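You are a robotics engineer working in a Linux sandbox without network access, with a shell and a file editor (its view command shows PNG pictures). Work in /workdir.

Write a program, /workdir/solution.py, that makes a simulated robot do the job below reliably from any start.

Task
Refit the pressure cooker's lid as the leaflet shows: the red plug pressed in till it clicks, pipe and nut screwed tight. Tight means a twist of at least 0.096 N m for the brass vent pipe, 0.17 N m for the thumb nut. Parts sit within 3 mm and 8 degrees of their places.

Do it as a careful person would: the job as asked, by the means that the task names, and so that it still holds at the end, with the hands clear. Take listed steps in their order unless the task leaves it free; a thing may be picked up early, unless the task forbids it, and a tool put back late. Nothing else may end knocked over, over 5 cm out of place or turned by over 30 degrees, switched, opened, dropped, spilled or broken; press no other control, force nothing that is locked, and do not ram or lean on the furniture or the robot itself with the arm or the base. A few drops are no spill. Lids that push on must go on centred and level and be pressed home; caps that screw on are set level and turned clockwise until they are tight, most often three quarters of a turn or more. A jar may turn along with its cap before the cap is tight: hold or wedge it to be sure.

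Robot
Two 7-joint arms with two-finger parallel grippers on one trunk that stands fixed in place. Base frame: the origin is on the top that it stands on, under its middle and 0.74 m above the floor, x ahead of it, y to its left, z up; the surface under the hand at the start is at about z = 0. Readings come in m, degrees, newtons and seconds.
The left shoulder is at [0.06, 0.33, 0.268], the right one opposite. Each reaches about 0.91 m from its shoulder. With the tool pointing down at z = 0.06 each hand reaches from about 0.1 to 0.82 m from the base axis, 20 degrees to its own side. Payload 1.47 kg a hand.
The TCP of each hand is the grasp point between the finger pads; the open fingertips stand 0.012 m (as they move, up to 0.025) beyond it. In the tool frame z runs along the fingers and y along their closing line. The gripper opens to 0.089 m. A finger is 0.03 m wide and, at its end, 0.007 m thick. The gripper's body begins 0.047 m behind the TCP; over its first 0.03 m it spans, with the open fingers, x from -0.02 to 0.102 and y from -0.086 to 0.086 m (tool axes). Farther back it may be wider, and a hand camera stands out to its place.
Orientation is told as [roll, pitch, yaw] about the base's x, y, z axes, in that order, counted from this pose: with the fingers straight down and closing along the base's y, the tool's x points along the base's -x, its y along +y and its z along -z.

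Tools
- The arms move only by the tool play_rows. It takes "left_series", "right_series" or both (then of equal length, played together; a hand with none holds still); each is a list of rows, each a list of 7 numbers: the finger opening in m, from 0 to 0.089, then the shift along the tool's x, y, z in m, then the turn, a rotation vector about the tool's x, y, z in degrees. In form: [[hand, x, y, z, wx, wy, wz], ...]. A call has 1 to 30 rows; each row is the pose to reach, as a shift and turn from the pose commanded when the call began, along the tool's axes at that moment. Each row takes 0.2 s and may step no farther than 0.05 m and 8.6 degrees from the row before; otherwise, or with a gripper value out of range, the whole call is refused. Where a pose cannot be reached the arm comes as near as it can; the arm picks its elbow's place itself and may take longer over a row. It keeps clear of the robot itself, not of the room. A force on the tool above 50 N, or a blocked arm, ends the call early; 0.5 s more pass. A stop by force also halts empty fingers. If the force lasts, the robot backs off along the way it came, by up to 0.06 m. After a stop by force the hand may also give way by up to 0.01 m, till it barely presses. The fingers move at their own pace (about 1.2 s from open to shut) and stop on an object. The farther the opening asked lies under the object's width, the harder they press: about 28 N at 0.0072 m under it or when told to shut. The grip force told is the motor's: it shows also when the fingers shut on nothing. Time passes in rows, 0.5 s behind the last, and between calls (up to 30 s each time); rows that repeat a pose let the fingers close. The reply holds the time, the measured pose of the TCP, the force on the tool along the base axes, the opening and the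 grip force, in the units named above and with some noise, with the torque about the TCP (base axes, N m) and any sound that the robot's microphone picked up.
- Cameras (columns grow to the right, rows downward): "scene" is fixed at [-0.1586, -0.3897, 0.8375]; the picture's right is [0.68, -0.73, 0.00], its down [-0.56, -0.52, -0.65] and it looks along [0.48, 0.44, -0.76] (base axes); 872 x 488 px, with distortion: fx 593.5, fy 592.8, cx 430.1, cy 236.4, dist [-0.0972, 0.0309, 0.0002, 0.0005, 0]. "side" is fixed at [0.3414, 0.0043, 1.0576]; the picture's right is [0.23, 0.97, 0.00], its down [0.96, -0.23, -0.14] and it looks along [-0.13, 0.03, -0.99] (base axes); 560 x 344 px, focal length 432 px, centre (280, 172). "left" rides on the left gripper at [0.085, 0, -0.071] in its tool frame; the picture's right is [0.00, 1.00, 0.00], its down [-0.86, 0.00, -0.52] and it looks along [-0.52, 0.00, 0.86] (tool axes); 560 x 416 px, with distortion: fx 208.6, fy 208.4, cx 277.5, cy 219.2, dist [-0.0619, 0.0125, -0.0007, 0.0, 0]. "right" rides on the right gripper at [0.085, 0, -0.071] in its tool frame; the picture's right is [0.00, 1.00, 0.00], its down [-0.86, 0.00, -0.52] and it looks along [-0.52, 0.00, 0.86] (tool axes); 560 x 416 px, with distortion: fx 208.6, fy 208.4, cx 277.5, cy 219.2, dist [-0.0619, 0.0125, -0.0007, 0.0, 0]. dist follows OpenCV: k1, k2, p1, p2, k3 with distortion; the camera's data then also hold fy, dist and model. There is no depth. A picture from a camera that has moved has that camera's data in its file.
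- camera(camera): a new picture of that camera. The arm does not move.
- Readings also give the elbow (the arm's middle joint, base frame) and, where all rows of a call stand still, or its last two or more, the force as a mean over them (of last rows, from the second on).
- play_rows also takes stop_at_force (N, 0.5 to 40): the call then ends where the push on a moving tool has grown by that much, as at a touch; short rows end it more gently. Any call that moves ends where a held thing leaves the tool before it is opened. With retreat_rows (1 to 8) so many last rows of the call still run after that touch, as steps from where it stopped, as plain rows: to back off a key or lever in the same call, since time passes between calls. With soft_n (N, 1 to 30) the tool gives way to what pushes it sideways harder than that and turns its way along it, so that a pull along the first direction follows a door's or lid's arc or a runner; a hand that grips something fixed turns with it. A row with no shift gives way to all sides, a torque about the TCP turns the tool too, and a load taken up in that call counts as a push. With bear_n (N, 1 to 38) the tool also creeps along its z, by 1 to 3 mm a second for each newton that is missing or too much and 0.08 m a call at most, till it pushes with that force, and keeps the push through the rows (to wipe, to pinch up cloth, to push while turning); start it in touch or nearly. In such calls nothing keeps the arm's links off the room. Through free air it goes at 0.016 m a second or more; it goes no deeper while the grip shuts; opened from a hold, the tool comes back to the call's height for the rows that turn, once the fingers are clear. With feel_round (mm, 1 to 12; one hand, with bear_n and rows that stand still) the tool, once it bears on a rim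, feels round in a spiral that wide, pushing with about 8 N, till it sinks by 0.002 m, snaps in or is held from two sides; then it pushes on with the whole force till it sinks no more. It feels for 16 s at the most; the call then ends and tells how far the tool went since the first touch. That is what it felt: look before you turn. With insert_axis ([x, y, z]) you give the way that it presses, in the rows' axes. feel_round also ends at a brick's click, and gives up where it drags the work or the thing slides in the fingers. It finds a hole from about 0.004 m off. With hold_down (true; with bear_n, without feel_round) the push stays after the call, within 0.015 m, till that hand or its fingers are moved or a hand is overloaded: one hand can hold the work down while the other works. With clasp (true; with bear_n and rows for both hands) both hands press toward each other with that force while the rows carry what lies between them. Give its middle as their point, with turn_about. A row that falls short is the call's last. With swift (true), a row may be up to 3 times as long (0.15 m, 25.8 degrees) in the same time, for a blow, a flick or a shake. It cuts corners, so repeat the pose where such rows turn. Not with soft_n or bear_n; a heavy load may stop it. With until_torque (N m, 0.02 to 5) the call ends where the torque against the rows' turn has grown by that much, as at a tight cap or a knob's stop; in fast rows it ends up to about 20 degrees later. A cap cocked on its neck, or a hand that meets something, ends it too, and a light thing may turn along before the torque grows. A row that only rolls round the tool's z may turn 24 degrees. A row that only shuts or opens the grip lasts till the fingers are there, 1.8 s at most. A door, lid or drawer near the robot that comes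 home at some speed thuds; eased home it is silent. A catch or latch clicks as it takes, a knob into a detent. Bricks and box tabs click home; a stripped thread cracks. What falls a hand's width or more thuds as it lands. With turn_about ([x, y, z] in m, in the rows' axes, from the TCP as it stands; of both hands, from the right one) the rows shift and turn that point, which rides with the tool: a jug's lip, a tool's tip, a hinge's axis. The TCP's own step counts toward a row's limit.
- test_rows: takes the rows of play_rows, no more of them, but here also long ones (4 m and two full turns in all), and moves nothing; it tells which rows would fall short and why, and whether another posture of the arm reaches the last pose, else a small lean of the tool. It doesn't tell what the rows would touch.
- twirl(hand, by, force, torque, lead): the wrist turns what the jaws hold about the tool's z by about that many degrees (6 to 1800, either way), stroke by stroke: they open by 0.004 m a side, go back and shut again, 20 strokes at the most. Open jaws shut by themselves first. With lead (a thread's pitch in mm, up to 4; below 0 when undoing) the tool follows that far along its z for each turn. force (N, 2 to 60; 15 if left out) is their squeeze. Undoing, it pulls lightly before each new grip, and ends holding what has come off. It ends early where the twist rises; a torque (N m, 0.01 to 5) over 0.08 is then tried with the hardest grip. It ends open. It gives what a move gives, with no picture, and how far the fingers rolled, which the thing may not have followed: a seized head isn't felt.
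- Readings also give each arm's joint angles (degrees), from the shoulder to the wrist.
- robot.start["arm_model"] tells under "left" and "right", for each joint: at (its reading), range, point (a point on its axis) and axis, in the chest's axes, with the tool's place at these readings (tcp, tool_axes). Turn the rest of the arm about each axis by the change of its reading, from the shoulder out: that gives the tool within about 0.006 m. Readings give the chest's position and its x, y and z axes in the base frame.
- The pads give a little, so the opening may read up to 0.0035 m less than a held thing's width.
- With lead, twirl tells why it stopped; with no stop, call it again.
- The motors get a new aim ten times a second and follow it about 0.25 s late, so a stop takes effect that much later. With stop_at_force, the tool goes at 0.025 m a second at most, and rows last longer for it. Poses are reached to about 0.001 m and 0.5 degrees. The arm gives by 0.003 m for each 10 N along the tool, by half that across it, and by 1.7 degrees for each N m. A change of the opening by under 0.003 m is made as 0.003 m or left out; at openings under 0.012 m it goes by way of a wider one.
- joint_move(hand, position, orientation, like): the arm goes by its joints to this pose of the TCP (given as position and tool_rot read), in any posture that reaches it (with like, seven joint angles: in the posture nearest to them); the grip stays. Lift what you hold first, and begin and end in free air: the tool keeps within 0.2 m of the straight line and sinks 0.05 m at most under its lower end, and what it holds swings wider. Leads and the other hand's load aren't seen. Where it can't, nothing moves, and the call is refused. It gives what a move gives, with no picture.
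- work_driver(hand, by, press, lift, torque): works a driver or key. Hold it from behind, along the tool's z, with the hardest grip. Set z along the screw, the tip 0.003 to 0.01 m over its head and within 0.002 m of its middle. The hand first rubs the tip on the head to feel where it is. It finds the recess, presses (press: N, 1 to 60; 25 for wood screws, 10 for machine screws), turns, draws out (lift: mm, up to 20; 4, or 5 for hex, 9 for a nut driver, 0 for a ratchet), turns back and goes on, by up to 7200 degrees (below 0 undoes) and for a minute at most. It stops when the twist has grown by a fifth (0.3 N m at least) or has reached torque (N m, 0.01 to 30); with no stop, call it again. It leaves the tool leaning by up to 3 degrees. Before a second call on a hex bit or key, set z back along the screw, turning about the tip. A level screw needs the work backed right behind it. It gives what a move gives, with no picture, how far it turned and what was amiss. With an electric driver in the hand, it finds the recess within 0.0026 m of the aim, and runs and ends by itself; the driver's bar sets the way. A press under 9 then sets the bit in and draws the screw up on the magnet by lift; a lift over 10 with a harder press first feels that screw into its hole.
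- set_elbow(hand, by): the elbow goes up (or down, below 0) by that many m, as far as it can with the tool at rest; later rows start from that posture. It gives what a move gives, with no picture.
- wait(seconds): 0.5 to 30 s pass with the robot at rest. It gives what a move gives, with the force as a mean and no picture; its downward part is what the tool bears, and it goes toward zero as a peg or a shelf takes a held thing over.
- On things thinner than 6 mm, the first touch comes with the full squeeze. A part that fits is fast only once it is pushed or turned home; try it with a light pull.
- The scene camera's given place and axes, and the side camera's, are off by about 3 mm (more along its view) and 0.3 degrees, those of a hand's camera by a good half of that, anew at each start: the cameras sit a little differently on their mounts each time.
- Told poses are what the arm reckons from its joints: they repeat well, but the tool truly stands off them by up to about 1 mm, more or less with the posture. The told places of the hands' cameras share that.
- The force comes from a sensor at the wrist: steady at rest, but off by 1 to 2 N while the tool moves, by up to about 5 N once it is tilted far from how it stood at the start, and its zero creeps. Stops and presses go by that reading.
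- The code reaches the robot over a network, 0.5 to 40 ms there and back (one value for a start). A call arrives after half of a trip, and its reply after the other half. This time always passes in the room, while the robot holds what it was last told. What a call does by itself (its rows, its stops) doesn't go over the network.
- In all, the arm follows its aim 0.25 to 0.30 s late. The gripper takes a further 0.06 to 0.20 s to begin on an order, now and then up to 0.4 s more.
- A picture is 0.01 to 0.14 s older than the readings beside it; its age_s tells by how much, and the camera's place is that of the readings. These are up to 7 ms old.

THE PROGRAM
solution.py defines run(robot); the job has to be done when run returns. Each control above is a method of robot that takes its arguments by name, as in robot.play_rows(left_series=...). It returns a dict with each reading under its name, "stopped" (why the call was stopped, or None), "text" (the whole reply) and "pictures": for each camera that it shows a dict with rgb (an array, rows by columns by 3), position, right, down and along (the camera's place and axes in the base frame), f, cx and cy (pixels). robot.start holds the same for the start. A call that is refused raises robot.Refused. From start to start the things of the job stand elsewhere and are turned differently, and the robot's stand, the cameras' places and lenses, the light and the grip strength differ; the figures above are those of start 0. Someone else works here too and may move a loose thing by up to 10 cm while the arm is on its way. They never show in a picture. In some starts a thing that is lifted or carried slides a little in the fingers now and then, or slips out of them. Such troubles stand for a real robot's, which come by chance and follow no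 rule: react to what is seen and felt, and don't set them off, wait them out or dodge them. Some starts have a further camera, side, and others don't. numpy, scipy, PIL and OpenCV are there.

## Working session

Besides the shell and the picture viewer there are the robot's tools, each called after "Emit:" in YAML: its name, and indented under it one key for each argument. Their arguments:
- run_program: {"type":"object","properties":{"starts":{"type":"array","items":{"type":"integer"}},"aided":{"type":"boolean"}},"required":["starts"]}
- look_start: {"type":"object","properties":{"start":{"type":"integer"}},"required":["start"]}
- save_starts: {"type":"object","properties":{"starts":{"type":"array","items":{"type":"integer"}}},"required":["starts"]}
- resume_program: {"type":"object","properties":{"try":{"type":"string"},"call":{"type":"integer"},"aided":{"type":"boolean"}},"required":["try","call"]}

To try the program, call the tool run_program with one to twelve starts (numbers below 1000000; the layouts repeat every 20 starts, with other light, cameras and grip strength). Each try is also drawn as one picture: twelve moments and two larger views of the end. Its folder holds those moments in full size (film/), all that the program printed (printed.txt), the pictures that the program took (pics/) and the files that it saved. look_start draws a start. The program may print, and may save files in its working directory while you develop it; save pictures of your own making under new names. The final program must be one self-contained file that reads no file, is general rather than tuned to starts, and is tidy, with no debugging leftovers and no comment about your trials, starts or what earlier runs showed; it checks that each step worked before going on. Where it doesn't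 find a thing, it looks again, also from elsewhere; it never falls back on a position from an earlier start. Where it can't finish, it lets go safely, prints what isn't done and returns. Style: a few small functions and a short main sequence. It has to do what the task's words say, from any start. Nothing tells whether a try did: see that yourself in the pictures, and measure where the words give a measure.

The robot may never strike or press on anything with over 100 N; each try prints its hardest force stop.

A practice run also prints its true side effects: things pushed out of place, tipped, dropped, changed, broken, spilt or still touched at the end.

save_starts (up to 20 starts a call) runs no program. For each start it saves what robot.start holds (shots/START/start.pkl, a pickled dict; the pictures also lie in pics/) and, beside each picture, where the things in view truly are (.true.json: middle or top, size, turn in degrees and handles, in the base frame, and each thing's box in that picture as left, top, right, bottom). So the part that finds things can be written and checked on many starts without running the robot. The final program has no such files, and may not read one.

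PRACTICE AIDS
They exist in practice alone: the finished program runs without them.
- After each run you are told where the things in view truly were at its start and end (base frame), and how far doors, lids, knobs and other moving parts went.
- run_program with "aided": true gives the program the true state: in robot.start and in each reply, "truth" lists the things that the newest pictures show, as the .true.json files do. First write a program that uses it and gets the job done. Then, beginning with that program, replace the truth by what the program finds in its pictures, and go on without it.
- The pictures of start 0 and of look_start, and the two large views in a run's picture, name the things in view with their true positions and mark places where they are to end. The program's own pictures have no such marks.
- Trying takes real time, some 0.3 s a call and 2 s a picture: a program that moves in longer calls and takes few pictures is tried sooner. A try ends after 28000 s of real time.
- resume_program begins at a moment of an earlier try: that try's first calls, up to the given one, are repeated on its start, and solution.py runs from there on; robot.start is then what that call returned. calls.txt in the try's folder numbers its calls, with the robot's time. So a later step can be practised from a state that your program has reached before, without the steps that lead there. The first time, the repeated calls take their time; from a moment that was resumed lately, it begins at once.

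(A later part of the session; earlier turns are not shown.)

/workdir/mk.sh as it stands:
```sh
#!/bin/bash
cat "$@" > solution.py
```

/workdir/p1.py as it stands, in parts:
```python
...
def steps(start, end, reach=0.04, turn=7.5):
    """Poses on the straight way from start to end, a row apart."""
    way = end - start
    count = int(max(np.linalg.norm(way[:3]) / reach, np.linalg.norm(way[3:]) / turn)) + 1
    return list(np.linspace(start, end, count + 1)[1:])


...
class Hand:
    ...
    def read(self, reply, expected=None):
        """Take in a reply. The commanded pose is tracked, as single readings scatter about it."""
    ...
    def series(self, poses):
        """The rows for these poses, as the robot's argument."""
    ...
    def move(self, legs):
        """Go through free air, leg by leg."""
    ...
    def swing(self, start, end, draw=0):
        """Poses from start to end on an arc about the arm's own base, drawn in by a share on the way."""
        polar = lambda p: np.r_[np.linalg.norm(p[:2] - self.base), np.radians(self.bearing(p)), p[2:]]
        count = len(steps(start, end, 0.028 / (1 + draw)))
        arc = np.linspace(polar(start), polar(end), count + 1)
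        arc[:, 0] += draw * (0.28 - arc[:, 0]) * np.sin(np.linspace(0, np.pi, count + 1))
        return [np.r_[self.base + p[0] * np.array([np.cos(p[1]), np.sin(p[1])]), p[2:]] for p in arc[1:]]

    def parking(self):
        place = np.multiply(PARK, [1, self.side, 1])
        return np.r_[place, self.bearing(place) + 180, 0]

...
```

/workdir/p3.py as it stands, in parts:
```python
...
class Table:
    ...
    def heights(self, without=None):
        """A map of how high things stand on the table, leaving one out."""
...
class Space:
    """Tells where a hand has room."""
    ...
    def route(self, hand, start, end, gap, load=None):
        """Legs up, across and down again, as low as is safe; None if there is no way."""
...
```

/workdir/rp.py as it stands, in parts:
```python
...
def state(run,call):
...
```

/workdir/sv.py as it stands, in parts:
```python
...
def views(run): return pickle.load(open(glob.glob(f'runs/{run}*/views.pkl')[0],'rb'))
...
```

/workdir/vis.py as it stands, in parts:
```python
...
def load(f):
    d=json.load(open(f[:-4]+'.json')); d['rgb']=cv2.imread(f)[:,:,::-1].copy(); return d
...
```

```bash
cd /workdir && cat p3.py
```

```text
# -------------------------------------------------------------------- table

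CELL = 0.0025
GROUND = level_grid(np.arange(-0.2, 0.8, CELL), np.arange(-0.75, 0.75, CELL), 0)
SURE = 0.5      # the score from which a thing counts as found


def post(x, y, radius, top):
    return ring(x, y, top, radius, 16)[:, 0]


TRUNK = [post(0, 0, 0.057, 0.07), post(0, 0, 0.02, 1)]
BRACKET = box((-0.13, 0.077), (-0.026, 0.026), (0.113, 0.113))
BEHIND_ARMS = (GROUND[..., 0] < 0.03) & (np.abs(GROUND[..., 1]) > 0.3)


def cells(points):
    index = ((points[..., :2] - GROUND[0, 0, :2]) / CELL).round().astype(np.int32)
    return tuple(np.moveaxis(np.clip(index, 0, np.subtract(GROUND.shape[:2], 1)), -1, 0))


def disk(radius):
    return cv2.getStructuringElement(cv2.MORPH_ELLIPSE, (2 * round(radius / CELL) + 1,) * 2)


def footprint(points, margin=0):
    hull = cv2.convexHull(np.stack(cells(points)[::-1], -1).astype(np.int32))
    return cv2.dilate(cv2.fillConvexPoly(np.zeros(GROUND.shape[:2], np.uint8), hull, 1), disk(margin)) > 0


class Table:
    """Where the top is bare, where the things are and which are on the lid by now."""

    def __init__(self, hands):
        self.hands, self.bare = hands, np.zeros(GROUND.shape[:2], bool)
        self.columns = TRUNK + [post(*hand.base, 0.068, 0.07) for hand in hands]
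        self.things, self.seated, self.met = {}, [], set()
        self.used = []      # spots on which parts were put down
        self.lid = Lid(self.seated)
        self.shapes = {**SHAPES, 'lid': self.lid}

    def seat(self, name):
        return self.lid.seat(name, self.things['lid'])

    def outlines(self, *without):
        """The solids of all known things but these, of the lid's bosses and of the robot, as points."""
        poses, solids = dict(self.things), list(self.columns)
        if 'lid' in poses:
            poses.update({name: self.seat(name) for name in self.seated})
            solids += [placed(marks[:, 0] + self.lid.foot, poses['lid']) for marks in self.lid.posts]
        return solids + [placed(points, pose) for name, pose in poses.items() if name not in without
                         for points, _ in self.shapes[name].solids]

    def learn(self, views, afresh=False):
        if afresh:
            self.bare[:], self.met = False, set()
        for view in views:
            self.bare |= view.sample('table', GROUND)[0] > 0.6

    def beyond(self):
        """How far each cell lies behind the front of the leaflet or the wall."""
        covered = cv2.morphologyEx(np.uint8(~self.bare), cv2.MORPH_CLOSE, disk(0.005))
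        covered = cv2.morphologyEx(covered, cv2.MORPH_OPEN, disk(0.022)) * (GROUND[..., 0] > 0.3)
        labels = ndimage.label(covered)[0]
        return CELL * np.cumsum(np.maximum.accumulate(labels == labels[-1, 0]), axis=0)

    def heights(self, without=None):
        """A map of how high things stand on the table, leaving one out."""
        behind = self.beyond()
        front = GROUND[np.argmax(behind[:, np.abs(GROUND[0, :, 1]) < 0.3] > 0, axis=0).min(), 0, 0]
        clutter = cv2.morphologyEx(np.uint8(~self.bare), cv2.MORPH_OPEN, disk(CELL))
        heights = np.maximum(0.02 * clutter, np.minimum(0.01 * (behind > 0) + 1.5 * behind, 0.28))
        heights[GROUND[..., 0] > front + 0.19] = 1
        for points in self.outlines(without) + [BRACKET]:
            heights = np.maximum(heights, footprint(points) * points[:, 2].max())
        return heights.astype(np.float32)

    def loose(self):
        """The parts that are not on the lid, those first that are hardest to mistake."""
        return [name for name in ('plug', 'pipe', 'pin', 'handle', 'weight', 'nut') if name not in self.seated]

    def floor(self, name, spots):
        """The height on which a thing would rest at these spots."""
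        if name == 'lid':
            return 0
        return LID_TOP * (np.linalg.norm(spots[..., :2] - self.things['lid'][:2], axis=-1) < 0.074)

    def likely_spots(self, name, views):
        """Where the views show patches of a thing's colours and size that nothing else explains."""
        shape = self.shapes[name]
        allowed = cv2.erode(np.uint8(footprint(GROUND[self.bare])), disk(0.02)) > 0
        allowed &= ((self.beyond() == 0) | (name == 'lid')) & ~BEHIND_ARMS
        for points in self.outlines(name, 'lid'):
            allowed &= ~footprint(points, 0.004)
        grid = GROUND[::2, ::2].copy()
        levels = [shape.height / 2] + [1.7 * shape.radius] * (name in ('nut', 'weight'))
        for colour, level in product(shape.colours, levels):
            grid[..., 2] = self.floor(name, grid) + level
            share, in_sight = np.sum([view.sample(colour, grid) for view in views], axis=0)
            votes, scale = share / (in_sight + 0.5), (shape.radius + shape.size / 4) / (3 * CELL)
            blobs = ndimage.gaussian_filter(votes, 0.7 * scale) - ndimage.gaussian_filter(votes, 2 * scale)
            blobs *= (blobs == ndimage.maximum_filter(blobs, 5)) * allowed[::2, ::2]
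            yield from grid.reshape(-1, 3)[np.argsort(-blobs, axis=None)[:4], :2]

    def find(self, name, views):
        """Look for a thing where it was last seen, then all over; true if it was found."""
        shape, last = self.shapes[name], self.things.pop(name, None)
        score, pose = 0, None
        if last is not None:
            score, pose = measure(shape, views, last[:2], last[2] - shape.rest(last[4]), last[3:])
        if score < SURE + 0.1:
            score, pose = best_of([(score, pose)] + [
                measure(shape, views, spot, self.floor(name, spot), (0, 90 * (name == 'pipe')))
                for spot in self.likely_spots(name, views)])
        if name == 'handle' and self.on_edge(views, score, pose):
            return False
        if score >= SURE:
            self.things[name] = pose
            self.bare |= footprint(placed(shape.points, pose), 0 if name in self.met else 0.012)
            self.met.add(name)
        elif name == 'lid' and last is not None:
            self.things[name] = last
        return score >= SURE

    def on_edge(self, views, flat_score, flat):
        """Whether the handle stands on its edge rather than lying flat as measured."""
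        self.things.pop(ON_EDGE, None)
        if flat is not None:
            score, pose = measure(SHAPES[ON_EDGE], views, flat[:2], self.floor('handle', flat), flat[3:])
            if score > max(flat_score + 0.05, SURE):
                self.things[ON_EDGE] = pose
                self.bare |= footprint(placed(SHAPES[ON_EDGE].points, pose), 0.008)
        return ON_EDGE in self.things

    def check_seats(self, views):
        """Count the pin or the weight as loose again if the views do not show it in its seat."""
        for name, colour in (('pin', 'gold'), ('weight', 'black')):
            head = raised(self.seat(name), 0.005)[None, None, :3]
            share, in_sight = np.sum([view.sample(colour, head) for view in views], axis=0)
            if name in self.seated and share < 0.3 * in_sight:
                print(f'The {name} has left its seat.')
                self.seated.remove(name)

    def taker(self, hand, name):
        """The hand that is to seat a part: this one, unless only the other can work there."""
        seat = self.seat('nut' if name == 'handle' else name)
        return max(self.hands, key=lambda other: (other.serves(seat), other is hand))

    def free_spots(self, hand, name):
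        """Places where this hand could put a part down for its taker, the best first."""
        heights = self.heights(name)
        heights[footprint(placed(SHAPES['handle'].points, self.seat('handle')))] += 0.03
        room, headroom = (CELL * ndimage.distance_transform_edt(heights <= z)[::12, ::12] for z in (0, 0.068))
        spots = GROUND[::12, ::12, :2]
        away = lambda point: np.linalg.norm(spots - point[:2], axis=2)
        cost = (away(self.things['lid']) + 0.5 * away(self.things.get(name, hand.pose))
                + 2 * np.abs(away(self.taker(hand, name).base) - 0.33) + 2 * np.maximum(away(hand.base) - 0.55, 0)
                + sum(0.03 * (away(spot) < 0.05) for spot in self.used)
                + 8 * np.maximum(0.05 + SHAPES[name].size / 2 - room, 0) + 4 * np.maximum(0.15 - headroom, 0))
        usable = room > 0.015 + SHAPES[name].size / 2
        return spots[usable][np.argsort(cost[usable])]


# ----------------------------------------------------------------- planning

HOVER = 0.075       # how far back from a grip the hand looks at the part
TIPPED = 105        # the pitch at which an upside-down part is let go, to fall on its side
NECK = -0.05        # where along the handle it is held to be seated
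LEANS = [(0, 0), (0, 0.008), (0, -0.008), (0, 0.0125), (0, -0.0125),      # lean and shift of a grip
         (20, -0.008), (35, -0.008), (50, -0.008), (-20, 0.008), (-35, 0.008)]
THIN_ENDS = {'plug': [(-0.019, 0.0094)], 'pin': [(-0.019, 0.006)], 'pipe': [(0.0195, 0.006), (-0.0265, 0.008)]}
# A part's way to a goal: the grip, the part's width there, the fingers' opening, the part's pose before
# and after they shut. In a seat, the wrist's stroke for screwing; on the table, the hand to take it on.
Move = namedtuple('Move', 'grip width gap rest part goal stroke taker', defaults=[None, 0, None])
# A stroke along the table from a grip on or behind a part; its way lists how the hand's pose changes.
Shove = namedtuple('Shove', 'grip width gap part way')


class Space:
    """Tells where a hand has room."""

    def __init__(self, heights):
        self.levels = [cv2.dilate(heights, disk(margin)) for margin in (0.0025, 0.005, 0.01, 0.02)]

    def above(self, points, poses, level, by):
        points = np.concatenate([placed(points, pose) for pose in poses])
        return np.all(points[:, 2] > self.levels[level][cells(points)] + by)

    def room(self, poses, gap):
        """0 if the hand would touch something, up to 4 with ample room."""
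        if not self.above(HAND_BODY, poses, 2, 0.008):
            return 0
        fingers = np.concatenate(finger_boxes(gap))
        return sum(self.above(fingers, poses, level, 0.001) for level in range(4))

    def route(self, hand, start, end, gap, load=None):
        """Legs up, across and down again, as low as is safe; None if there is no way."""
        points = np.concatenate([HAND_BODY, *finger_boxes(gap)] + ([] if load is None else [load]))
        for draw, height in product((0, 0.8), np.arange(0.13, 0.38, 0.04)):
            up, over = (np.r_[pose[:2], max(pose[2], height), pose[3:]] for pose in (start, end))
            across = hand.swing(up, over, draw)
            if self.above(points, across, 2, 0.018):
                legs = [steps(start, up), across, steps(over, end)]
                if self.room(legs[2], gap):
                    return [leg for leg, a, b in zip(legs, (start, up, over), (up, over, end)) if np.any(a != b)]


def opening(width):
    return max(width, 0.012) + 0.014


def hover(grip):
    return shifted(grip, [0, 0, HOVER])


def holds(name, pose, centred):
    """Ways to hold a part: the fingers' middle on it, their yaws to it and the width that they span."""
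    shape, width = SHAPES[name], PARTS[name].width
    if name == 'handle':
        spans = [(NECK, width)] + [(x, 0.031) for x in (0, -0.025, 0.04) if not centred]
        return [([x, 0, 0], (0, 180), span) for x, span in spans]
    if pose[4] != 90:
        return [([0, 0, 0], range(0, 360, 15 if centred else 30), width)]
    widest = np.mean(max(shape.barrels)[1:])
    return ([([0, 0, widest], (0, 180), width), ([0, 0, 0], (90, 270), shape.height)]
            + [([0, 0, z], (0, 180), span) for z, span in THIN_ENDS.get(name, [])])


def plain_grips(name, pose, centred=False, skews=(0,)):
    """Grips across a part as it rests: upright and centred, or also leaning and shifted.
    Fingers that are set askew turn the part as they shut."""
    floor, moves = pose[2] - SHAPES[name].rest(pose[4]), []
    bite = PARTS[name].bite if pose[4] == 0 else 0.003
    for (point, yaws, width), skew in product(holds(name, pose, centred), skews):
        pivot = shifted(pose, point)
        part = carried(pose, pivot, turned(pivot, skew))
        gaps = opening(width) + np.array([0.022] if skew else [0, -0.008])
        for yaw, (lean, shift) in product(yaws, LEANS[:1] if centred or width < 0.01 else LEANS):
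            level = floor + max(bite, 0.003 + 0.007 * abs(np.sin(np.radians(lean))))
            grip = shifted(np.r_[pivot[:2], level, part[3] + yaw, lean], [shift, 0, TIP])
            moves += [Move(grip, width, gap, pose, part) for gap in gaps]
    return moves


def corner_grip(name, pose, x, z, lean, width):
    """A leaning grip with the fingers' low corner at a point given in the part's frame."""
    corner = np.r_[placed([x, 0, z], pose), pose[3], lean]
    return Move(shifted(corner, [-0.015, 0, TIP]), width, opening(width), pose, pose)


def righting_grips(name, pose):
    """Grips on the top end of a lying part, from which the hand can stand it on its foot."""
    shape = SHAPES[name]
    along, lean, width = (0.035, 50, 0.006) if name == 'pipe' else (0.0175, 59, PARTS[name].width)
    return [corner_grip(name, pose, shape.radius - 0.002, along - shape.height / 2, lean, width)]


def tipping_grips(name, pose):
    """Grips on an upside-down part, from which the hand can lay it on its side."""
    low = SHAPES[name].height / 2 - 0.002
    return [corner_grip(name, turned(pose, by), -0.002, low, 55, PARTS[name].width) for by in range(0, 360, 20)]


def next_grips(name, pose):
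    """The grips that bring a part a step nearer to its seat."""
    return {0: partial(plain_grips, centred=True), 90: righting_grips, 180: tipping_grips}[pose[4]](name, pose)


def seat_goals(table, hand, name, move):
    """Ways to hold the part in its seat; for a screw, with the stroke that the wrist has there."""
    seat = raised(table.seat(name), PARTS[name].proud)
    if name == 'handle':
        return [move._replace(goal=seat)]
    facing = lambda twist: np.r_[seat[:3], hand.bearing(seat) + 180 + twist - move.grip[3] + move.part[3], 0]
    strokes = (180, 120, 72) if PARTS[name].torque else (0,)
    return [move._replace(goal=facing(middle + stroke / 2), stroke=stroke)
            for stroke in strokes for middle in (0, 30, -30, 60, -60, 90, -90)]


def resting_goals(table, hand, name, move, pitch):
    """Ways to put the part down on a free spot, with the hand or a lying part crosswise to the arm."""
    taker = table.taker(hand, name)
    for spot, twist in product(table.free_spots(hand, name)[:60], (90, -90)):
        yaw = hand.bearing(spot) + 180 + twist - (move.grip[3] - move.part[3]) * (pitch != 90)
        goal = np.r_[spot, SHAPES[name].rest(pitch), yaw, pitch]
        tips = placed([[-0.015, 0, -TIP], [0.015, 0, -TIP]], carried(move.grip, move.part, goal))
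        yield move._replace(goal=raised(goal, max(0.002 - tips[:, 2].min(), 0)), taker=taker)


def at_rest(name, goal):
    """How a part will rest once it is let go at a goal over the table."""
    pitch = 90 if goal[4] == TIPPED else goal[4]
    return np.r_[goal[:2], SHAPES[name].rest(pitch), goal[3], pitch]


def held_points(name, move):
    return (placed(SHAPES[name].points, move.part) - move.grip[:3]) @ axes(move.grip)


def slid(name, move, by):
    """The move after the part has slid in the fingers: down by so many mm, or the handle by so many degrees."""
    if name != 'handle':
        return move._replace(grip=raised(move.grip, by / 1000))
    pivot = shifted(move.part, [NECK, 0, 0.0015])
    return move._replace(grip=carried(move.grip, pivot, pivot - [0, 0, 0, 0, by]))


def held_face(name, move, pose):
    """Points on the held part's upper face between the fingers, with the hand at a pose."""
    shape = SHAPES[name]
    middle, length = (NECK, 0.033) if name == 'handle' else (0, shape.radius + 0.002)
    strip = level_grid(np.arange(-length, length, 0.0004), np.linspace(-0.6, 0.6, 25) * shape.radius,
                       max(shape.barrels)[2])
    frame = np.r_[placed([middle, 0, 0], move.part), move.grip[3], 0]
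    return placed(strip, carried(frame, move.grip, pose))


def delivery(space, hand, name, move, start):
    """Legs that bring a held part from start into its goal, or None."""
    down = hand.wound(carried(move.grip, move.part, move.goal))
    turn = steps(down, turned(down, -move.stroke))
    if not (hand.at_ease(down) and hand.at_ease(turn[-1])):
        return None
    over = raised(down, HOVER)
    if not space.room(turn + steps(down, over, 0.02) + steps(down, hover(down), 0.02), opening(move.width)):
        return None
    if move.taker and not ranked(space, move.taker, next_grips(name, at_rest(name, move.goal))):
        return None
    legs = space.route(hand, start, over, move.width, held_points(name, move))
    return None if legs is None else legs + [steps(over, down), turn]


def ranked(space, hand, moves):
    """Of these grips, the best with room for each way to hold the hand; the very best first."""
    found = []
    for move in moves:
        grip = hand.wound(move.grip)
        room = hand.at_ease(grip) and space.room(steps(hover(grip), grip, 0.015), move.gap)
        if room:
            cost = ((0, 2, 1, 0.3, 0)[room] + abs(hand.twist(grip)) / 150 + abs(grip[4]) / 25
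                    + 140 * (opening(move.width) - move.gap) + 20 * np.linalg.norm(grip[:2] - move.part[:2]))
            found.append((cost, move._replace(grip=grip)))
    best = {}
    for _, move in sorted(found, key=lambda entry: entry[0]):
        best.setdefault((*move.grip[3:].round(), move.width), move)
    return list(best.values())


def first_goal(space, hand, name, moves, start, legs=()):
    """The first of these moves that the arm can carry out from start, after the given legs."""
    ways = ((move, delivery(space, hand, name, move, start)) for move in moves)
    for move, way in islice(filter(lambda entry: entry[1], ways), 10):
        if hand.can_follow([*legs, *way]):
            return move


def reachable(space, hand, moves):
    """Those of these grips that the arm can get to, each with the legs there and back up."""
    for move in moves:
        start = hover(move.grip)
        legs = space.route(hand, hand.pose, start, move.gap)
        if legs is not None and hand.can_follow(legs + [steps(start, move.grip)]):
            yield move, legs + [steps(start, move.grip), [start]]


def pushes(table, name):
    """Shoves with the shut fingertips that push a part into the open."""
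    pose, shape = table.things[name], SHAPES[name]
    with_part, without = Space(table.heights()), Space(table.heights(name))
    for way in range(0, 360, 30):
        frame = np.r_[pose[:2], pose[2] - shape.rest(pose[4]) + 0.003, pose[3] + way, 0]
        back = ((placed(shape.points, pose) - pose[:3]) @ axes(frame))[:, 0].min()
        along = shifted(frame, [1, 0, 0]) - frame
        if without.above(np.zeros((1, 3)), [pose + 0.04 * along], 3, 0):
            for yaw, lean in product(range(0, 360, 90), (0, 20, 35, 50, -20, -35)):
                tips = frame + (back - 0.022) * along + [0, 0, 0.015 * abs(np.sin(np.radians(lean))), yaw, lean]
                start = shifted(tips, [0, 0, TIP])
                if with_part.room([start, hover(start)], 0):
                    yield Shove(start, 0, 0, pose, straight(0.055 * along))


def tilts(pose):
    """Shoves that take the handle by its upper edge and lean it over its lower one, so that it falls flat."""
    for x, yaw, most in product((0, 0.04, -0.04), (0, 180), (48, -48)):
        foot = turned(shifted(pose, [x, 0, -pose[2]]), yaw)
        arc = np.array([shifted(np.r_[raised(foot, 0.009 * abs(np.sin(np.radians(roll)))), roll], [0, 0, 0.021 + TIP])
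                        for roll in np.linspace(0, most, 9)])
        yield Shove(arc[0, :5], 0.016, 0.026, pose, arc[1:] - arc[0])


def straight(by):
    """The way of a shove that changes the hand's pose evenly by so much."""
    return steps(np.zeros(6), np.r_[by, 0], 0.008)


def shove_legs(shove):
    """The poses of a shove, and those of the way back from its end."""
    poses = list(np.r_[shove.grip, 0] + shove.way)
    return [poses, backing_off(poses[-1])]


def backing_off(pose):
    """Poses from a banked one back along the fingers, and then upright."""
    return steps(pose, hover(pose)) + steps(hover(pose), np.r_[hover(pose)[:5], 0])
```

```bash
cd /workdir && grep -n "Setback" runs/040_start86/log.txt | head -12; grep -n "Setback" runs/040_start96/log.txt | head -8; head -20 runs/040_start86/printed.txt; head -20 runs/040_start96/printed.txt; cat dbg.py
```

```text
Setback: the left hand did not get through: stopped in row 5 (left hand): the held thing left the tool; the commanded pose is now the measured one
Setback: the left hand did not get through: stopped in row 2 (left hand): the held thing left the tool; the commanded pose is now the measured one
Setback: the left hand did not get through: out of reach
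Setback: row 1 steps farther than a row can; nothing moved
Setback: the left hand did not get through: out of reach
Setback: the left hand did not get through: out of reach
Setback: the left hand did not get through: out of reach
Setback: the left hand did not get through: out of reach
Setback: the left hand did not get through: out of reach
Setback: the left hand did not get through: out of reach
Setback: the left hand did not get through: out of reach
Setback: the left hand did not get through: out of reach
Setback: the left hand did not get through: out of reach
Setback: the left hand did not get through: out of reach
Setback: the left hand did not get through: out of reach
Setback: the left hand did not get through: out of reach
Setback: the left hand did not get through: out of reach
Setback: the left hand did not get through: out of reach
Setback: the left hand did not get through: out of reach
Setback: the left hand did not get through: out of reach
Setback: row 1 steps farther than a row can; nothing moved
Setback: the right hand did not get through: out of reach
Setback: row 1 steps farther than a row can; nothing moved
Setback: the right hand did not get through: out of reach
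Setback: row 1 steps farther than a row can; nothing moved
Setback: the right hand did not get through: out of reach
Setback: row 1 steps farther than a row can; nothing moved
Setback: the right hand did not get through: out of reach
Setback: row 1 steps farther than a row can; nothing moved
Setback: the right hand did not get through: out of reach
Setback: row 1 steps farther than a row can; nothing moved
Setback: the right hand did not get through: out of reach
Setback: row 1 steps farther than a row can; nothing moved
Setback: the right hand did not get through: out of reach
Setback: row 1 steps farther than a row can; nothing moved
Setback: the right hand did not get through: out of reach
Setback: row 1 steps farther than a row can; nothing moved
Setback: the right hand did not get through: out of reach
Setback: row 1 steps farther than a row can; nothing moved
Setback: the right hand did not get through: out of reach


# ---- development only
import pickle as _pk, time as _tm, traceback as _tb, functools as _ft
np.set_printoptions(precision=4, suppress=True, linewidth=200)
_S = {'truth': {}, 'views': [], 'calls': 0, 't': 0, 'tests': 0}
_SHORT = {'small cooker lid': 'lid', 'yellow pressure pin': 'pin', 'valve weight': 'weight', 'black lid handle': 'handle',
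          'red safety plug': 'plug', 'brass vent pipe': 'pipe', 'thumb nut': 'nut', 'leaflet': 'leaflet', 'valve board': 'board'}
def _f(v):
    if isinstance(v, np.ndarray) and v.shape == (5,): return '[%.1f %.1f %.1f %.1f %.0f]' % (*(v[:3] * 1e3), *v[3:])
    if isinstance(v, Hand): return v.name[0].upper()
    if isinstance(v, Move): return 'Move(grip%s w%.0f/%.0f goal%s %d)' % (_f(v.grip), v.width * 1e3, v.gap * 1e3, _f(v.goal), v.stroke)
    if isinstance(v, tuple): return '(' + ' '.join(map(_f, v)) + ')'
    if isinstance(v, (float, np.floating)): return '%.4f' % v
    if isinstance(v, (list, View, dict)): return type(v).__name__
    return str(v)
def _tr(n):
    t = _S['truth'].get(n)
    return '' if not t else '<%s %.0f %.0f f%.0f y%.0f t%.0f>' % (n, t['centre'][0] * 1e3, t['centre'][1] * 1e3, t['foot_top_z'][0] * 1e3, t['yaw'], t['tilt'])
_L = []
def _log(*a): _L.append(' '.join(map(str, ('c%d t%.0f' % (_S['calls'], _S['t']), *a))))
class _Robot:
    def __init__(s, r): s.r = r; s.start = r.start; s.Refused = r.Refused
    def __getattr__(s, k):
        def call(**kw):
            _S['calls'] += 1
            try: r = getattr(s.r, k)(**kw)
            except s.r.Refused as e:
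                _log('REFUSED', k, str(e)[:150]); raise
            _S['t'] = r.get('time', _S['t'])
            if k == 'test_rows':
                _S['tests'] += 1
                if 'every row' not in r['text']: _log('  test:', r['text'][:130].replace('\n', ' '))
            if k == 'camera':
                _S['now'] = {_SHORT[t['name']]: t for t in r.get('truth') or []}; _S['truth'].update(_S['now'])
            _S['w'] = (r.get('left_finger_gap'), r.get('right_finger_gap'))
            if r.get('heard'): _log('HEARD', r['heard'])
            opts = {a: b for a, b in kw.items() if 'series' not in a}
            if k == 'play_rows' and (r['stopped'] or 'bear_n' in opts):
                h = 'left' if 'left_series' in kw else 'right'
                _log('    ', opts, (np.array(r[h + '_position']) * 1e3).round(1), r[h + '_tool_rot'][2], 'F', r[h + '_wrist_force'], 'Mz', r[h + '_moment'][2], 'gap', r[h + '_finger_gap'], (r['stopped'] or '').replace('stopped in row', 'r').replace(' (%s hand)' % h, '')[:40])
            return r
        return call
def _wrap(cls, name, extra=lambda *a: '', n=9):
    fn = getattr(cls, name)
    def w(self, *a, **k):
        out = fn(self, *a, **k)
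        _log(name, *map(_f, a[:n]), '->', _f(out), extra(self, *a))
        return out
    setattr(cls, name, w)
_view = Job.view
def _record(self, hand, picture, **more):
    _S['views'].append(dict(call=_S['calls'], hand=hand.name, picture={k: x for k, x in picture.items()}, pose=hand.pose, width=hand.width, mount=hand.mount,
                            load=hand.load, truth=_S.get('now'), things=dict(self.table.things), seated=list(self.table.seated), held=getattr(self,'held',None) and (self.held[1], tuple(self.held[2][:7])), **more))
def _v(self, hand, picture=None):
    v = _view(self, hand, picture)
    _record(self, hand, v.picture)
    return v
Job.view = _v
_measure = measure
def measure(*a):
    out = _measure(*a); _S.setdefault('scores', []).append(round(float(out[0]), 2)); return out
_wrap(Table, 'find', lambda s, n, v: '%s %s %s' % (_f(s.things.get(n)), _tr(n), _S.pop('scores', '')))
_wrap(Job, 'sight_lid', lambda s, h, v: '%s %s agree %.2f' % (_f(s.table.things['lid']), _tr('lid'), _S['ag']))
_agreement = agreement
def agreement(*a):
    _S['ag'] = _agreement(*a); return _S['ag']
_wrap(Job, 'calibrate', lambda s, h: '%s %s %s' % (h.mount, _f(s.table.things['lid']), _tr('lid')))
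_wrap(Job, 'plan')
_wrap(Job, 'pick', lambda s, h, n, m: 'w %.4f' % h.width, 2)
_wrap(Job, 'put_down', n=0)
_sh = Job.seated_hand
def _shw(self, move): _S['slide'] = (move.grip - self.held[2].grip)[[2, 4]] * [1e3, 1]; return _sh(self, move)
Job.seated_hand = _shw
_wrap(Job, 'aim', lambda s: _tr(s.held[1]) + _f(carried(s.held[2].part, s.held[2].grip, s.held[0].pose)) + ' off %s slide %s' % ((_S['off'] * 1e3).round(1), _S['slide'].round(1)))
_pic = Hand.picture
def _picw(self): _S['pic'] = _pic(self); return _S['pic']
Hand.picture = _picw
_nh = Job.note_hold
def _nhw(self):
    before = self.held[2]; _nh(self); _record(self, self.held[0], _S['pic'], ref=tuple(before[:7]))
Job.note_hold = _nhw
_ph = Job.present_hold
def _phw(self):
    out = _ph(self); _record(self, self.held[0], _S['pic'], over=True); return out
Job.present_hold = _phw
_wrap(Job, "shove", n=1)
_wrap(Job, 'turn_back', lambda s: _f(s.table.things['lid']))
_wrap(Job, 'insert', lambda s, d: _f(s.held[0].pose))
_ho = offset
def offset(*a):
    out = _ho(*a)
    if a[0] is STUD: _log('stud', (out * 1e3).round(1)); return out
    _S['off'] = out
    return out
_wrap(Job, 'touch'); _wrap(Job, 'tighten'); _wrap(Job, 'fit')
_init = Setback.__init__
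def _si(self, *a): _log('SETBACK', *a, _S.get('w')); _S.setdefault('sb', []).append('c%d %s' % (_S['calls'], a[0])); _init(self, *a)
Setback.__init__ = _si
_run = run
def run(robot):
    t0 = _tm.time()
    try: _run(_Robot(robot))
    except Exception: print(_tb.format_exc()[-1500:]); _S.setdefault('sb', []).append('CRASH')
    open('log.txt', 'w').write('\n'.join(_L) + '\n')
    _pk.dump(_S['views'], open('views.pkl', 'wb'))
    print('END calls %d tests %d t %.0f real %.0f' % (_S['calls'], _S['tests'], _S['t'], _tm.time() - t0), 'cpu %.0f' % _tm.process_time())
```

```bash
cd /workdir && grep -n -i "SETBACK\|REFUSED" runs/040_start86/log.txt | head -8 | cut -c1-200; echo; n=$(grep -n "out of reach (" runs/040_start86/log.txt | head -1 | cut -d: -f1); sed -n "$((n-22)),$((n+12))p" runs/040_start86/log.txt | cut -c1-210
```

```text
30:c116 t180 SETBACK the left hand did not get through: stopped in row 5 (left hand): the held thing left the tool; the commanded pose is now the measured one (0.0084, 0.0887)
48:c193 t303 SETBACK the left hand did not get through: stopped in row 2 (left hand): the held thing left the tool; the commanded pose is now the measured one (0.0084, 0.0272)
49:c196 t305 SETBACK the left hand did not get through: out of reach (0.0272, 0.0272)
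50:c198 t306 REFUSED play_rows row 1 steps farther than a row can; nothing moved
51:c200 t308 SETBACK the left hand did not get through: out of reach (0.0272, 0.0272)
52:c202 t310 SETBACK the left hand did not get through: out of reach (0.0272, 0.0272)
53:c204 t311 SETBACK the left hand did not get through: out of reach (0.0272, 0.0272)
54:c206 t313 SETBACK the left hand did not get through: out of reach (0.0272, 0.0272)

c104 t166 find pin list -> True [458.8 66.1 10.5 0.0 0] <pin 458 66 f0 y92 t0> [0.87]
c114 t178 pick L pin -> Move(grip[459.0 66.1 36.7 149.9 0] w13/27 goal[212.5 -146.0 37.5 -42.2 0] 0) w 0.0127
c116 t180      {} [380.  -35.9 133.7] 133.3 F [-1.0, -0.3, 0.5] Mz -0.01 gap 0.0084 r 5: the held thing left the tool; the c
c116 t180 SETBACK the left hand did not get through: stopped in row 5 (left hand): the held thing left the tool; the commanded pose is now the measured one (0.0084, 0.0887)
c147 t233 find lid dict -> True [175.0 -118.9 13.2 -178.6 0] <lid 175 -119 f0 y-178 t0> [0.83]
c147 t233 find lid dict -> True [175.0 -118.9 13.2 -178.6 0] <lid 175 -119 f0 y-178 t0> [0.83]
c147 t233 find pipe dict -> True [285.6 351.2 9.3 191.9 90] <pipe 284 351 f0 y-168 t90> [0.73]
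c147 t233 find pin dict -> True [356.7 -68.1 10.5 0.0 180] <pin 459 66 f0 y92 t0> [0.0, 0.0, 0.0, 0.0, 0.66, 0.0, 0.0, 0.0]
c147 t233 find handle dict -> True [368.1 -182.1 8.0 214.2 0] <handle 369 -182 f0 y-146 t0> [0.83, 0.62]
c147 t233 find weight dict -> True [134.4 27.6 16.0 0.0 0] <weight 134 27 f0 y-178 t0> [0.78]
c147 t233 find nut dict -> True [415.1 -62.7 7.0 0.0 0] <nut 415 -62 f0 y9 t0> [0.82]
c148 t233   test: right hand would fall short: row 10, 11 (row 10: joint 4 at its end (1 is at the shoulder); short by 0.012 m and 14.0 degrees; ano
c150 t233 plan pin False -> (R Move(grip[354.3 -81.8 28.6 260.0 55] w13/27 goal[310.0 30.0 12.5 145.2 105] 0)) 
c156 t251 find pin list -> True [356.7 -68.2 10.5 260.0 180] <pin 459 66 f0 y92 t0> [0.73]
c164 t262 pick R pin -> Move(grip[354.9 -82.4 28.2 260.2 55] w13/27 goal[310.0 30.0 12.5 145.2 105] 0) w 0.0127
c171 t273 put_down -> None 
c172 t273   test: right hand would fall short: row 11, 12, 13, 14, 15 (row 11: the arm would meet the other arm; short by 0.011 m and 7.0 degrees; a
c178 t282 plan pin False -> (L Move(grip[293.0 41.8 27.7 145.2 59] w13/27 goal[250.0 60.0 10.5 215.1 0] 0)) 
c184 t292 find pin list -> True [313.9 33.3 6.5 146.9 90] <pin 314 33 f-1 y56 t90> [0.86]
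c192 t302 pick L pin -> Move(grip[296.6 44.3 28.1 146.9 59] w13/27 goal[250.0 60.0 10.5 215.1 0] 0) w 0.0127
c193 t303      {} [243.3  79.9 129. ] 146.4 F [-0.4, 0.7, 0.1] Mz -0.08 gap 0.0084 r 2: the held thing left the tool; the c
c193 t303 SETBACK the left hand did not get through: stopped in row 2 (left hand): the held thing left the tool; the commanded pose is now the measured one (0.0084, 0.0272)
c196 t305 SETBACK the left hand did not get through: out of reach (0.0272, 0.0272)
c198 t306 REFUSED play_rows row 1 steps farther than a row can; nothing moved
c200 t308 SETBACK the left hand did not get through: out of reach (0.0272, 0.0272)
c202 t310 SETBACK the left hand did not get through: out of reach (0.0272, 0.0272)
c204 t311 SETBACK the left hand did not get through: out of reach (0.0272, 0.0272)
c206 t313 SETBACK the left hand did not get through: out of reach (0.0272, 0.0272)
c208 t314 SETBACK the left hand did not get through: out of reach (0.0272, 0.0272)
c210 t316 SETBACK the left hand did not get through: out of reach (0.0272, 0.0272)
c212 t318 SETBACK the left hand did not get through: out of reach (0.0272, 0.0272)
c214 t319 SETBACK the left hand did not get through: out of reach (0.0272, 0.0272)
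c216 t321 SETBACK the left hand did not get through: out of reach (0.0272, 0.0272)
c218 t322 SETBACK the left hand did not get through: out of reach (0.0272, 0.0272)
c220 t324 SETBACK the left hand did not get through: out of reach (0.0272, 0.0272)
```

```bash
cd /workdir && grep -n -i "SETBACK\|REFUSED" runs/040_start96/log.txt | head -5 | cut -c1-200; echo; n=$(grep -n "REFUSED play" runs/040_start96/log.txt | head -1 | cut -d: -f1); sed -n "$((n-16)),$((n+10))p" runs/040_start96/log.txt | cut -c1-210
```

```text
41:c144 t208 REFUSED play_rows row 1 steps farther than a row can; nothing moved
42:c146 t209 SETBACK the right hand did not get through: out of reach (0.0888, 0.0259)
43:c148 t210 REFUSED play_rows row 1 steps farther than a row can; nothing moved
44:c150 t212 SETBACK the right hand did not get through: out of reach (0.0888, 0.0259)
45:c152 t213 REFUSED play_rows row 1 steps farther than a row can; nothing moved

c99 t163 fit plug -> None 
c101 t163 plan pin False -> (R Move(grip[441.4 13.5 36.5 225.0 0] w13/27 goal[302.8 10.4 37.5 9.5 0] 0)) 
c106 t168 find pin list -> True [442.1 13.6 10.5 0.0 0] <pin 442 13 f0 y69 t0> [0.82]
c116 t180 pick R pin -> Move(grip[441.8 13.5 36.8 225.2 0] w13/27 goal[302.8 10.4 37.5 9.5 0] 0) w 0.0127
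c120 t184 sight_lid R View -> True [268.3 -18.3 13.2 -102.0 0] <lid 268 -19 f0 y-102 t0> agree 0.68
c124 t187 aim -> [304.0 10.6 63.8 234.7 0] <pin 304 11 f48 y80 t0>[305.3 10.6 58.3 9.7 -0] off [-0.5  0.7] slide [0. 0.]
c126 t190      {'stop_at_force': 3} [304.7  10.8  63.5] -125.6 F [0.3, 0.0, 0.5] Mz -0.02 gap 0.0127 r 5: the force on the tool changed by as
c126 t190 insert [304.0 10.6 63.8 234.7 0] -> True [304.7 10.8 63.5 234.4 0]
c131 t196      {'stop_at_force': 2.5} [305.2  10.4  72.4] -125.7 F [0.4, -0.3, 0.4] Mz -0.02 gap 0.0 r 7: the force on the tool changed by as
c131 t196 touch R pin -> -0.0006 
c132 t197 fit pin -> None 
c134 t197   test: right hand would fall short: row 12, 13, 14, 15, 16, 17, 18, 19, 20, 21, 22 (row 12: the arm would meet the other arm; short by 0.
c135 t197   test: right hand would fall short: row 12, 13, 14, 15, 16, 17, 18, 19, 20, 21, 22 (row 12: the arm would meet the other arm; short by 0.
c136 t197 plan pipe False -> (R Move(grip[145.2 139.0 29.6 155.9 50] w6/26 goal[400.0 -330.0 18.5 270.0 0] 0)) 
c141 t206 find pipe list -> True [169.5 127.8 9.3 152.9 90] <pipe 168 128 f0 y154 t90> [0.75]
c141 t206 pick R pipe -> None w 0.0259
c144 t208 REFUSED play_rows row 1 steps farther than a row can; nothing moved
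c146 t209 SETBACK the right hand did not get through: out of reach (0.0888, 0.0259)
c148 t210 REFUSED play_rows row 1 steps farther than a row can; nothing moved
c150 t212 SETBACK the right hand did not get through: out of reach (0.0888, 0.0259)
c152 t213 REFUSED play_rows row 1 steps farther than a row can; nothing moved
c154 t214 SETBACK the right hand did not get through: out of reach (0.0888, 0.0259)
c156 t215 REFUSED play_rows row 1 steps farther than a row can; nothing moved
c158 t217 SETBACK the right hand did not get through: out of reach (0.0888, 0.0259)
c160 t218 REFUSED play_rows row 1 steps farther than a row can; nothing moved
c162 t219 SETBACK the right hand did not get through: out of reach (0.0888, 0.0259)
c164 t220 REFUSED play_rows row 1 steps farther than a row can; nothing moved
```

```bash
cd /workdir && sed -n '135,150p' runs/040_start96/calls.txt | cut -c1-400; echo; sed -n '190,202p' runs/040_start86/calls.txt | cut -c1-400; ls runs/040_start96 runs/040_start96/pics | head -30; cat x6.py x4.py x5.py
```

```text
135 197.8 s test_rows
136 197.9 s test_rows
137 199.3 s play_rows
138 203.8 s play_rows
139 204.8 s play_rows
140 205.8 s wait
141 205.8 s camera
142 207.0 s play_rows
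143 207.8 s play_rows
144 208.6 s play_rows
145 209.4 s play_rows
146 210.2 s play_rows
147 211.0 s play_rows
148 211.8 s play_rows
149 212.7 s play_rows
150 213.5 s play_rows

190 299.9 s play_rows
191 300.7 s play_rows
192 301.6 s play_rows
193 302.6 s play_rows
194 303.8 s play_rows
195 304.5 s play_rows
196 305.3 s play_rows
197 306.4 s play_rows
198 307.2 s play_rows
199 308.0 s play_rows
200 308.8 s play_rows
201 309.6 s play_rows
202 310.4 s play_rows
runs/040_start96:
calls.txt
film
film.png
log.txt
pics
printed.txt
solution.py
views.pkl

runs/040_start96/pics:
000_left.json
000_left.png
000_right.json
000_right.png
000_scene.json
000_scene.png
000_side.json
000_side.png
010_left.json
010_left.png
015_left.json
015_left.png
020_left.json
020_left.png
024_left.json
024_left.png
035_right.json
035_right.png
040_right.json


def run(robot):
    np.set_printoptions(precision=1, suppress=True)
    start = dict(robot.wait(seconds=0.5))
    start['arm_model'] = {'left': {'point': [[0.06, 0.33, 0]]}, 'right': {'point': [[0.06, -0.33, 0]]}}
    start['chest position'] = [0, 0, 0.268]
    start['pictures'] = {h: robot.camera(camera=h)['pictures'][h] for h in ('left', 'right')}
    robot.start.update(start)
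    h = Hand(robot, 'left'); h.gap = 0.0
    def tr(tag):
        T = {t['name']: t for c in ('scene', 'left') for t in robot.camera(camera=c)['truth']}.get('black lid handle')
        print(tag, T and (T['centre'], T['yaw'], T['tilt']), h.pose[:3] * 1e3, h.pose[3:], h.bank, h.width, h.force)
    tr('start')
    g = np.r_[h.pose, 0]
    end = shifted(np.r_[g[:2], 0.014, g[3:5], 45], [0, 0, 0.043])
    print(h.follow(steps(g, end, 0.008), stop_at_force=12)); tr('tilted')
    h.grip(0.028); tr('open')
    h.follow(steps(end, hover(end))); tr('back')
    h.follow(backing_off(end)[2:]); tr('up')


_run2 = run
def run(robot):
    start = dict(robot.wait(seconds=0.5))
    start['arm_model'] = {'left': {'point': [[0.06, 0.33, 0]]}, 'right': {'point': [[0.06, -0.33, 0]]}}
    start['chest position'] = [0, 0, 0.268]
    start['pictures'] = {h: robot.camera(camera=h)['pictures'][h] for h in ('left', 'right')}
    robot.start.update(start)
    ti = Table.__init__
    def init(s, hands):
        ti(s, hands); s.seated.extend(SEATED)
    Table.__init__ = init
    sv = Job.survey
    Job.survey = lambda s, wanted: sv(s, [n for n in wanted if n not in s.table.seated])
    _run2(robot)
SEATED = ['plug','pin','pipe','weight']; ATTEMPTS = 3; MOST_TURN=0.7
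```

```bash
cd /workdir && cat > x7.py <<'E'


def run(robot):
    r = robot.wait(seconds=0.5)
    print(r['text'])
E
./mk.sh p1.py x7.py; python3 - <<'E'
import pickle
V=pickle.load(open('/workdir/runs/040_start96/views.pkl','rb'))
for v in V[-2:]: print(v['call'], v['hand'], v['pose'])
E
```

```text
124 right [3.042e-01 1.050e-02 8.460e-02 2.349e+02 1.000e-01]
141 right [9.260e-02 1.621e-01 7.830e-02 1.560e+02 4.970e+01]
```

Emit:
resume_program:
  try: "040_start96"
  call: 143

```text
start 96: the program ran to its end; ended at 209 s after 1 calls; force stops 0; side effects: none; picture: runs/041_start96/film.png
truly, at the start (base frame, m): small cooker lid middle [0.266, -0.019, 0.03], turned -101.0 degrees; yellow pressure pin middle [0.442, 0.013, 0.011], turned 69.0 degrees; valve weight middle [0.316, 0.31, 0.016], turned -19.0 degrees; black lid handle middle [0.268, -0.257, 0.008], turned 179.0 degrees; red safety plug middle [0.241, -0.158, 0.01], turned 146.0 degrees; brass vent pipe middle [0.168, 0.128, 0.01], turned 154.0 degrees; thumb nut middle [0.408, -0.146, 0.007], turned -11.0 degrees; valve board middle [0.23, 0.22, 0.009], turned -90.0 degrees; leaflet middle [0.584, -0.05, 0.133], turned -90.0 degrees
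truly, at the end (base frame, m): small cooker lid middle [0.268, -0.018, 0.03], turned -102.0 degrees; yellow pressure pin middle [0.305, 0.011, 0.038], turned 79.0 degrees; valve weight middle [0.316, 0.31, 0.016], turned -19.0 degrees; black lid handle middle [0.268, -0.257, 0.008], turned 179.0 degrees; red safety plug middle [0.246, 0.023, 0.038], turned 159.0 degrees; brass vent pipe middle [0.168, 0.128, 0.01], turned 154.0 degrees; thumb nut middle [0.408, -0.146, 0.007], turned -11.0 degrees; valve board middle [0.23, 0.22, 0.009], turned -90.0 degrees
time: 208.8
left_position: [0.3001, 0.6203, 0.3498]
left_tool_rot: [0.1, -0.2, -129.7]
left_wrist_force: [0.4, 0.1, 0.1]
left_mean force: [0.39, -0.03, 0.19]
left_moment: [-0.01, 0.06, -0.01]
left_finger_gap: 0.0888
left_gripper_force: 0.1
left_joint angles: [-47.3, -19.4, -2.6, 116.4, -0.7, 83.2, 0.7]
left_elbow: [0.0262, 0.2959, 0.562]
right_position: [0.0978, 0.161, 0.131]
right_tool_rot: [-0.1, 49.7, 156.0]
right_wrist_force: [0.0, -0.4, -0.2]
right_mean force: [-0.09, -0.27, -0.23]
right_moment: [0.04, -0.04, 0.03]
right_finger_gap: 0.0259
right_gripper_force: 0.1
right_joint angles: [89.0, 34.5, 18.0, 93.9, -45.0, 93.1, 145.7]
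right_elbow: [0.047, -0.1229, 0.4811]
chest position: [0.0, -0.0, 0.268]
chest axes: [[1.0, 0.0, 0.0], [0.0, 1.0, 0.0], [0.0, 0.0, 1.0]]
```

```bash
cd /workdir && cat rp.py | head -50; ./mk.sh p1.py p2.py p3.py p4.py; cat mk.sh
```

```text
"""offline replay helpers: state(run, call) -> job with fake robot"""
import sys,glob,pickle
exec(open('p1.py').read()+open('p2.py').read()+open('p3.py').read()+open('p4.py').read())
from mont import mont
np.set_printoptions(precision=4, suppress=True, linewidth=200)
def views(run): return pickle.load(open(glob.glob(f'runs/{run}/views.pkl')[0],'rb'))
def mk(d):
    return View(d['picture'],np.zeros(6) if d['mount'] is None else d['mount'],[placed(p,d['pose']) for p in finger_boxes(d['width'])+([] if d['load'] is None else [d['load']])])
class Fake:
    class Refused(Exception): pass
    def __init__(s,st): s.start=st
def state(run,call):
    D=views(run); s=int(run.split('start')[1])%20
    job=Job(Fake(pickle.load(open(f'shots/{s}/start.pkl','rb'))))
    job.table.bare[:]=False
    job.table.learn(mk(d) for d in D if d['call']<=call and (d['pose'][2]>.2))
    last=[d for d in D if d['call']<=call][-1]
    nxt=[d for d in D if d['call']>call]
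    src=nxt[0] if nxt else last
    job.table.things.update(src['things']); job.table.seated.extend(src['seated'])
    for d in D:
        if d['call']<=call:
            for n,p in d['things'].items(): job.table.bare|=footprint(placed(job.table.shapes[n].points,p),.012)
    return job
def hmap(job,name=None,sc=2):
    h=job.table.heights(name)
    im=cv2.applyColorMap(np.uint8(np.clip(np.sqrt(h/.15),0,1)*255),cv2.COLORMAP_JET); im[h==0]=255
    for n,p in job.table.things.items():
        c=cells(p[:3]); cv2.putText(im,n[:3],(int(c[1]),int(c[0])),0,.3,(0,0,0)) if 0 else cv2.circle(im,(int(c[1]),int(c[0])),2,(0,0,0),-1)
    return cv2.resize(im[::-1,::-1],None,fx=sc,fy=sc,interpolation=cv2.INTER_NEAREST)
#!/bin/bash
cat "$@" > solution.py
```

View /workdir/runs/041_start96/film.png

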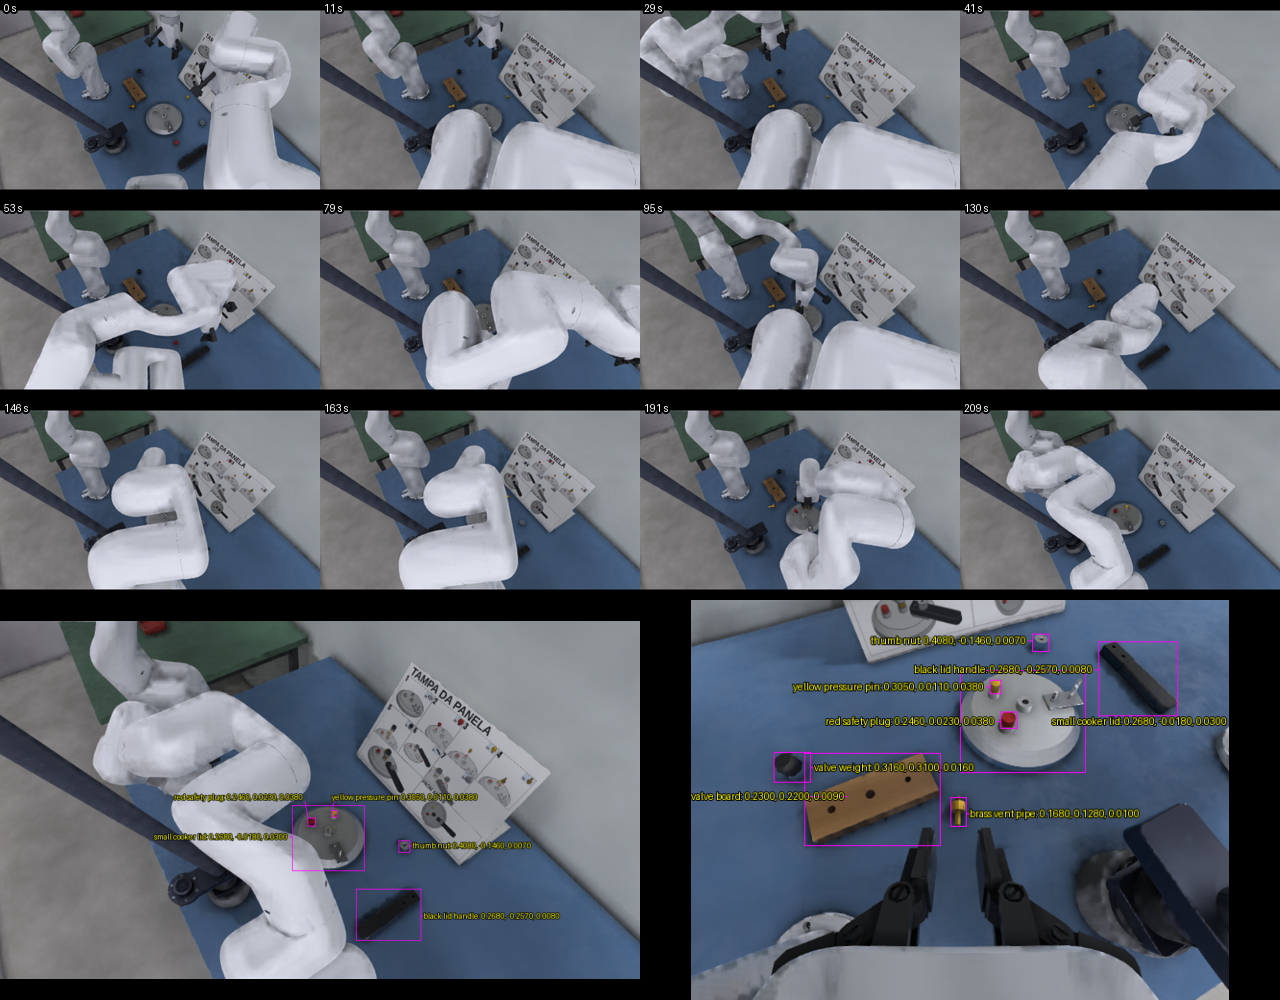

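```bash
cd /workdir && cat > t49.py <<'E'
exec(open('rp.py').read())
job=state('040_start96',141)
R=job.hands[1]
R.pose=np.array([.0926,.1621,.0783,156,49.7]); R.width=.0259
sp=Space(job.table.heights(None))
legs=sp.route(R,R.pose,R.parking(),R.width)
print([len(l) for l in legs])
for l in legs: print(np.array(l[:3]), np.array(l[-1]))
E
python3 t49.py; grep -n "pipe" runs/040_start96/log.txt | head
```

```text
[2, 30]
[[  0.0926   0.1621   0.1041 156.      49.7   ]
 [  0.0926   0.1621   0.13   156.      49.7   ]] [  0.0926   0.1621   0.13   156.      49.7   ]
[[  0.131    0.1541   0.1373 155.12    48.0433]
 [  0.1683   0.1432   0.1447 154.2401  46.3867]
 [  0.2044   0.1294   0.152  153.3601  44.73  ]] [  0.3    -0.62    0.35  129.601   0.   ]
8:c62 t100 find pipe dict -> True [169.0 128.4 9.3 155.9 90] <pipe 168 128 f0 y154 t90> [0.73, 0.39, 0.0, 0.0]
38:c136 t197 plan pipe False -> (R Move(grip[145.2 139.0 29.6 155.9 50] w6/26 goal[400.0 -330.0 18.5 270.0 0] 0)) 
39:c141 t206 find pipe list -> True [169.5 127.8 9.3 152.9 90] <pipe 168 128 f0 y154 t90> [0.75]
40:c141 t206 pick R pipe -> None w 0.0259
```

```bash
cd /workdir && cat > x7.py <<'E'


def run(robot):
    np.set_printoptions(precision=4, suppress=True)
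    start = dict(robot.wait(seconds=0.5))
    start['arm_model'] = {'left': {'point': [[0.06, 0.33, 0]]}, 'right': {'point': [[0.06, -0.33, 0]]}}
    start['chest position'] = [0, 0, 0.268]
    start['pictures'] = {h: robot.camera(camera=h)['pictures'][h] for h in ('left', 'right')}
    robot.start.update(start)
    h = Hand(robot, 'right')
    print(h.pose, start['right_joint angles'])
    up = np.r_[h.pose[:2], .13, h.pose[3:]]
    legs = [steps(h.pose, up), h.swing(up, h.parking())]
    print(robot.test_rows(**h.series(legs[0]))['text'])
    pr = robot.play_rows
    class R:
        Refused = robot.Refused
        def play_rows(s, **k):
            print('rows', np.array(k['right_series'])[:3])
            r = pr(**k); print([l for l in r['text'].split('\n') if not l.startswith('left')]); return r
    h.robot = R()
    try:
        h.move(legs)
    except Exception as e: print(e)
E
./mk.sh p1.py x7.py
```

```text
(no output)
```

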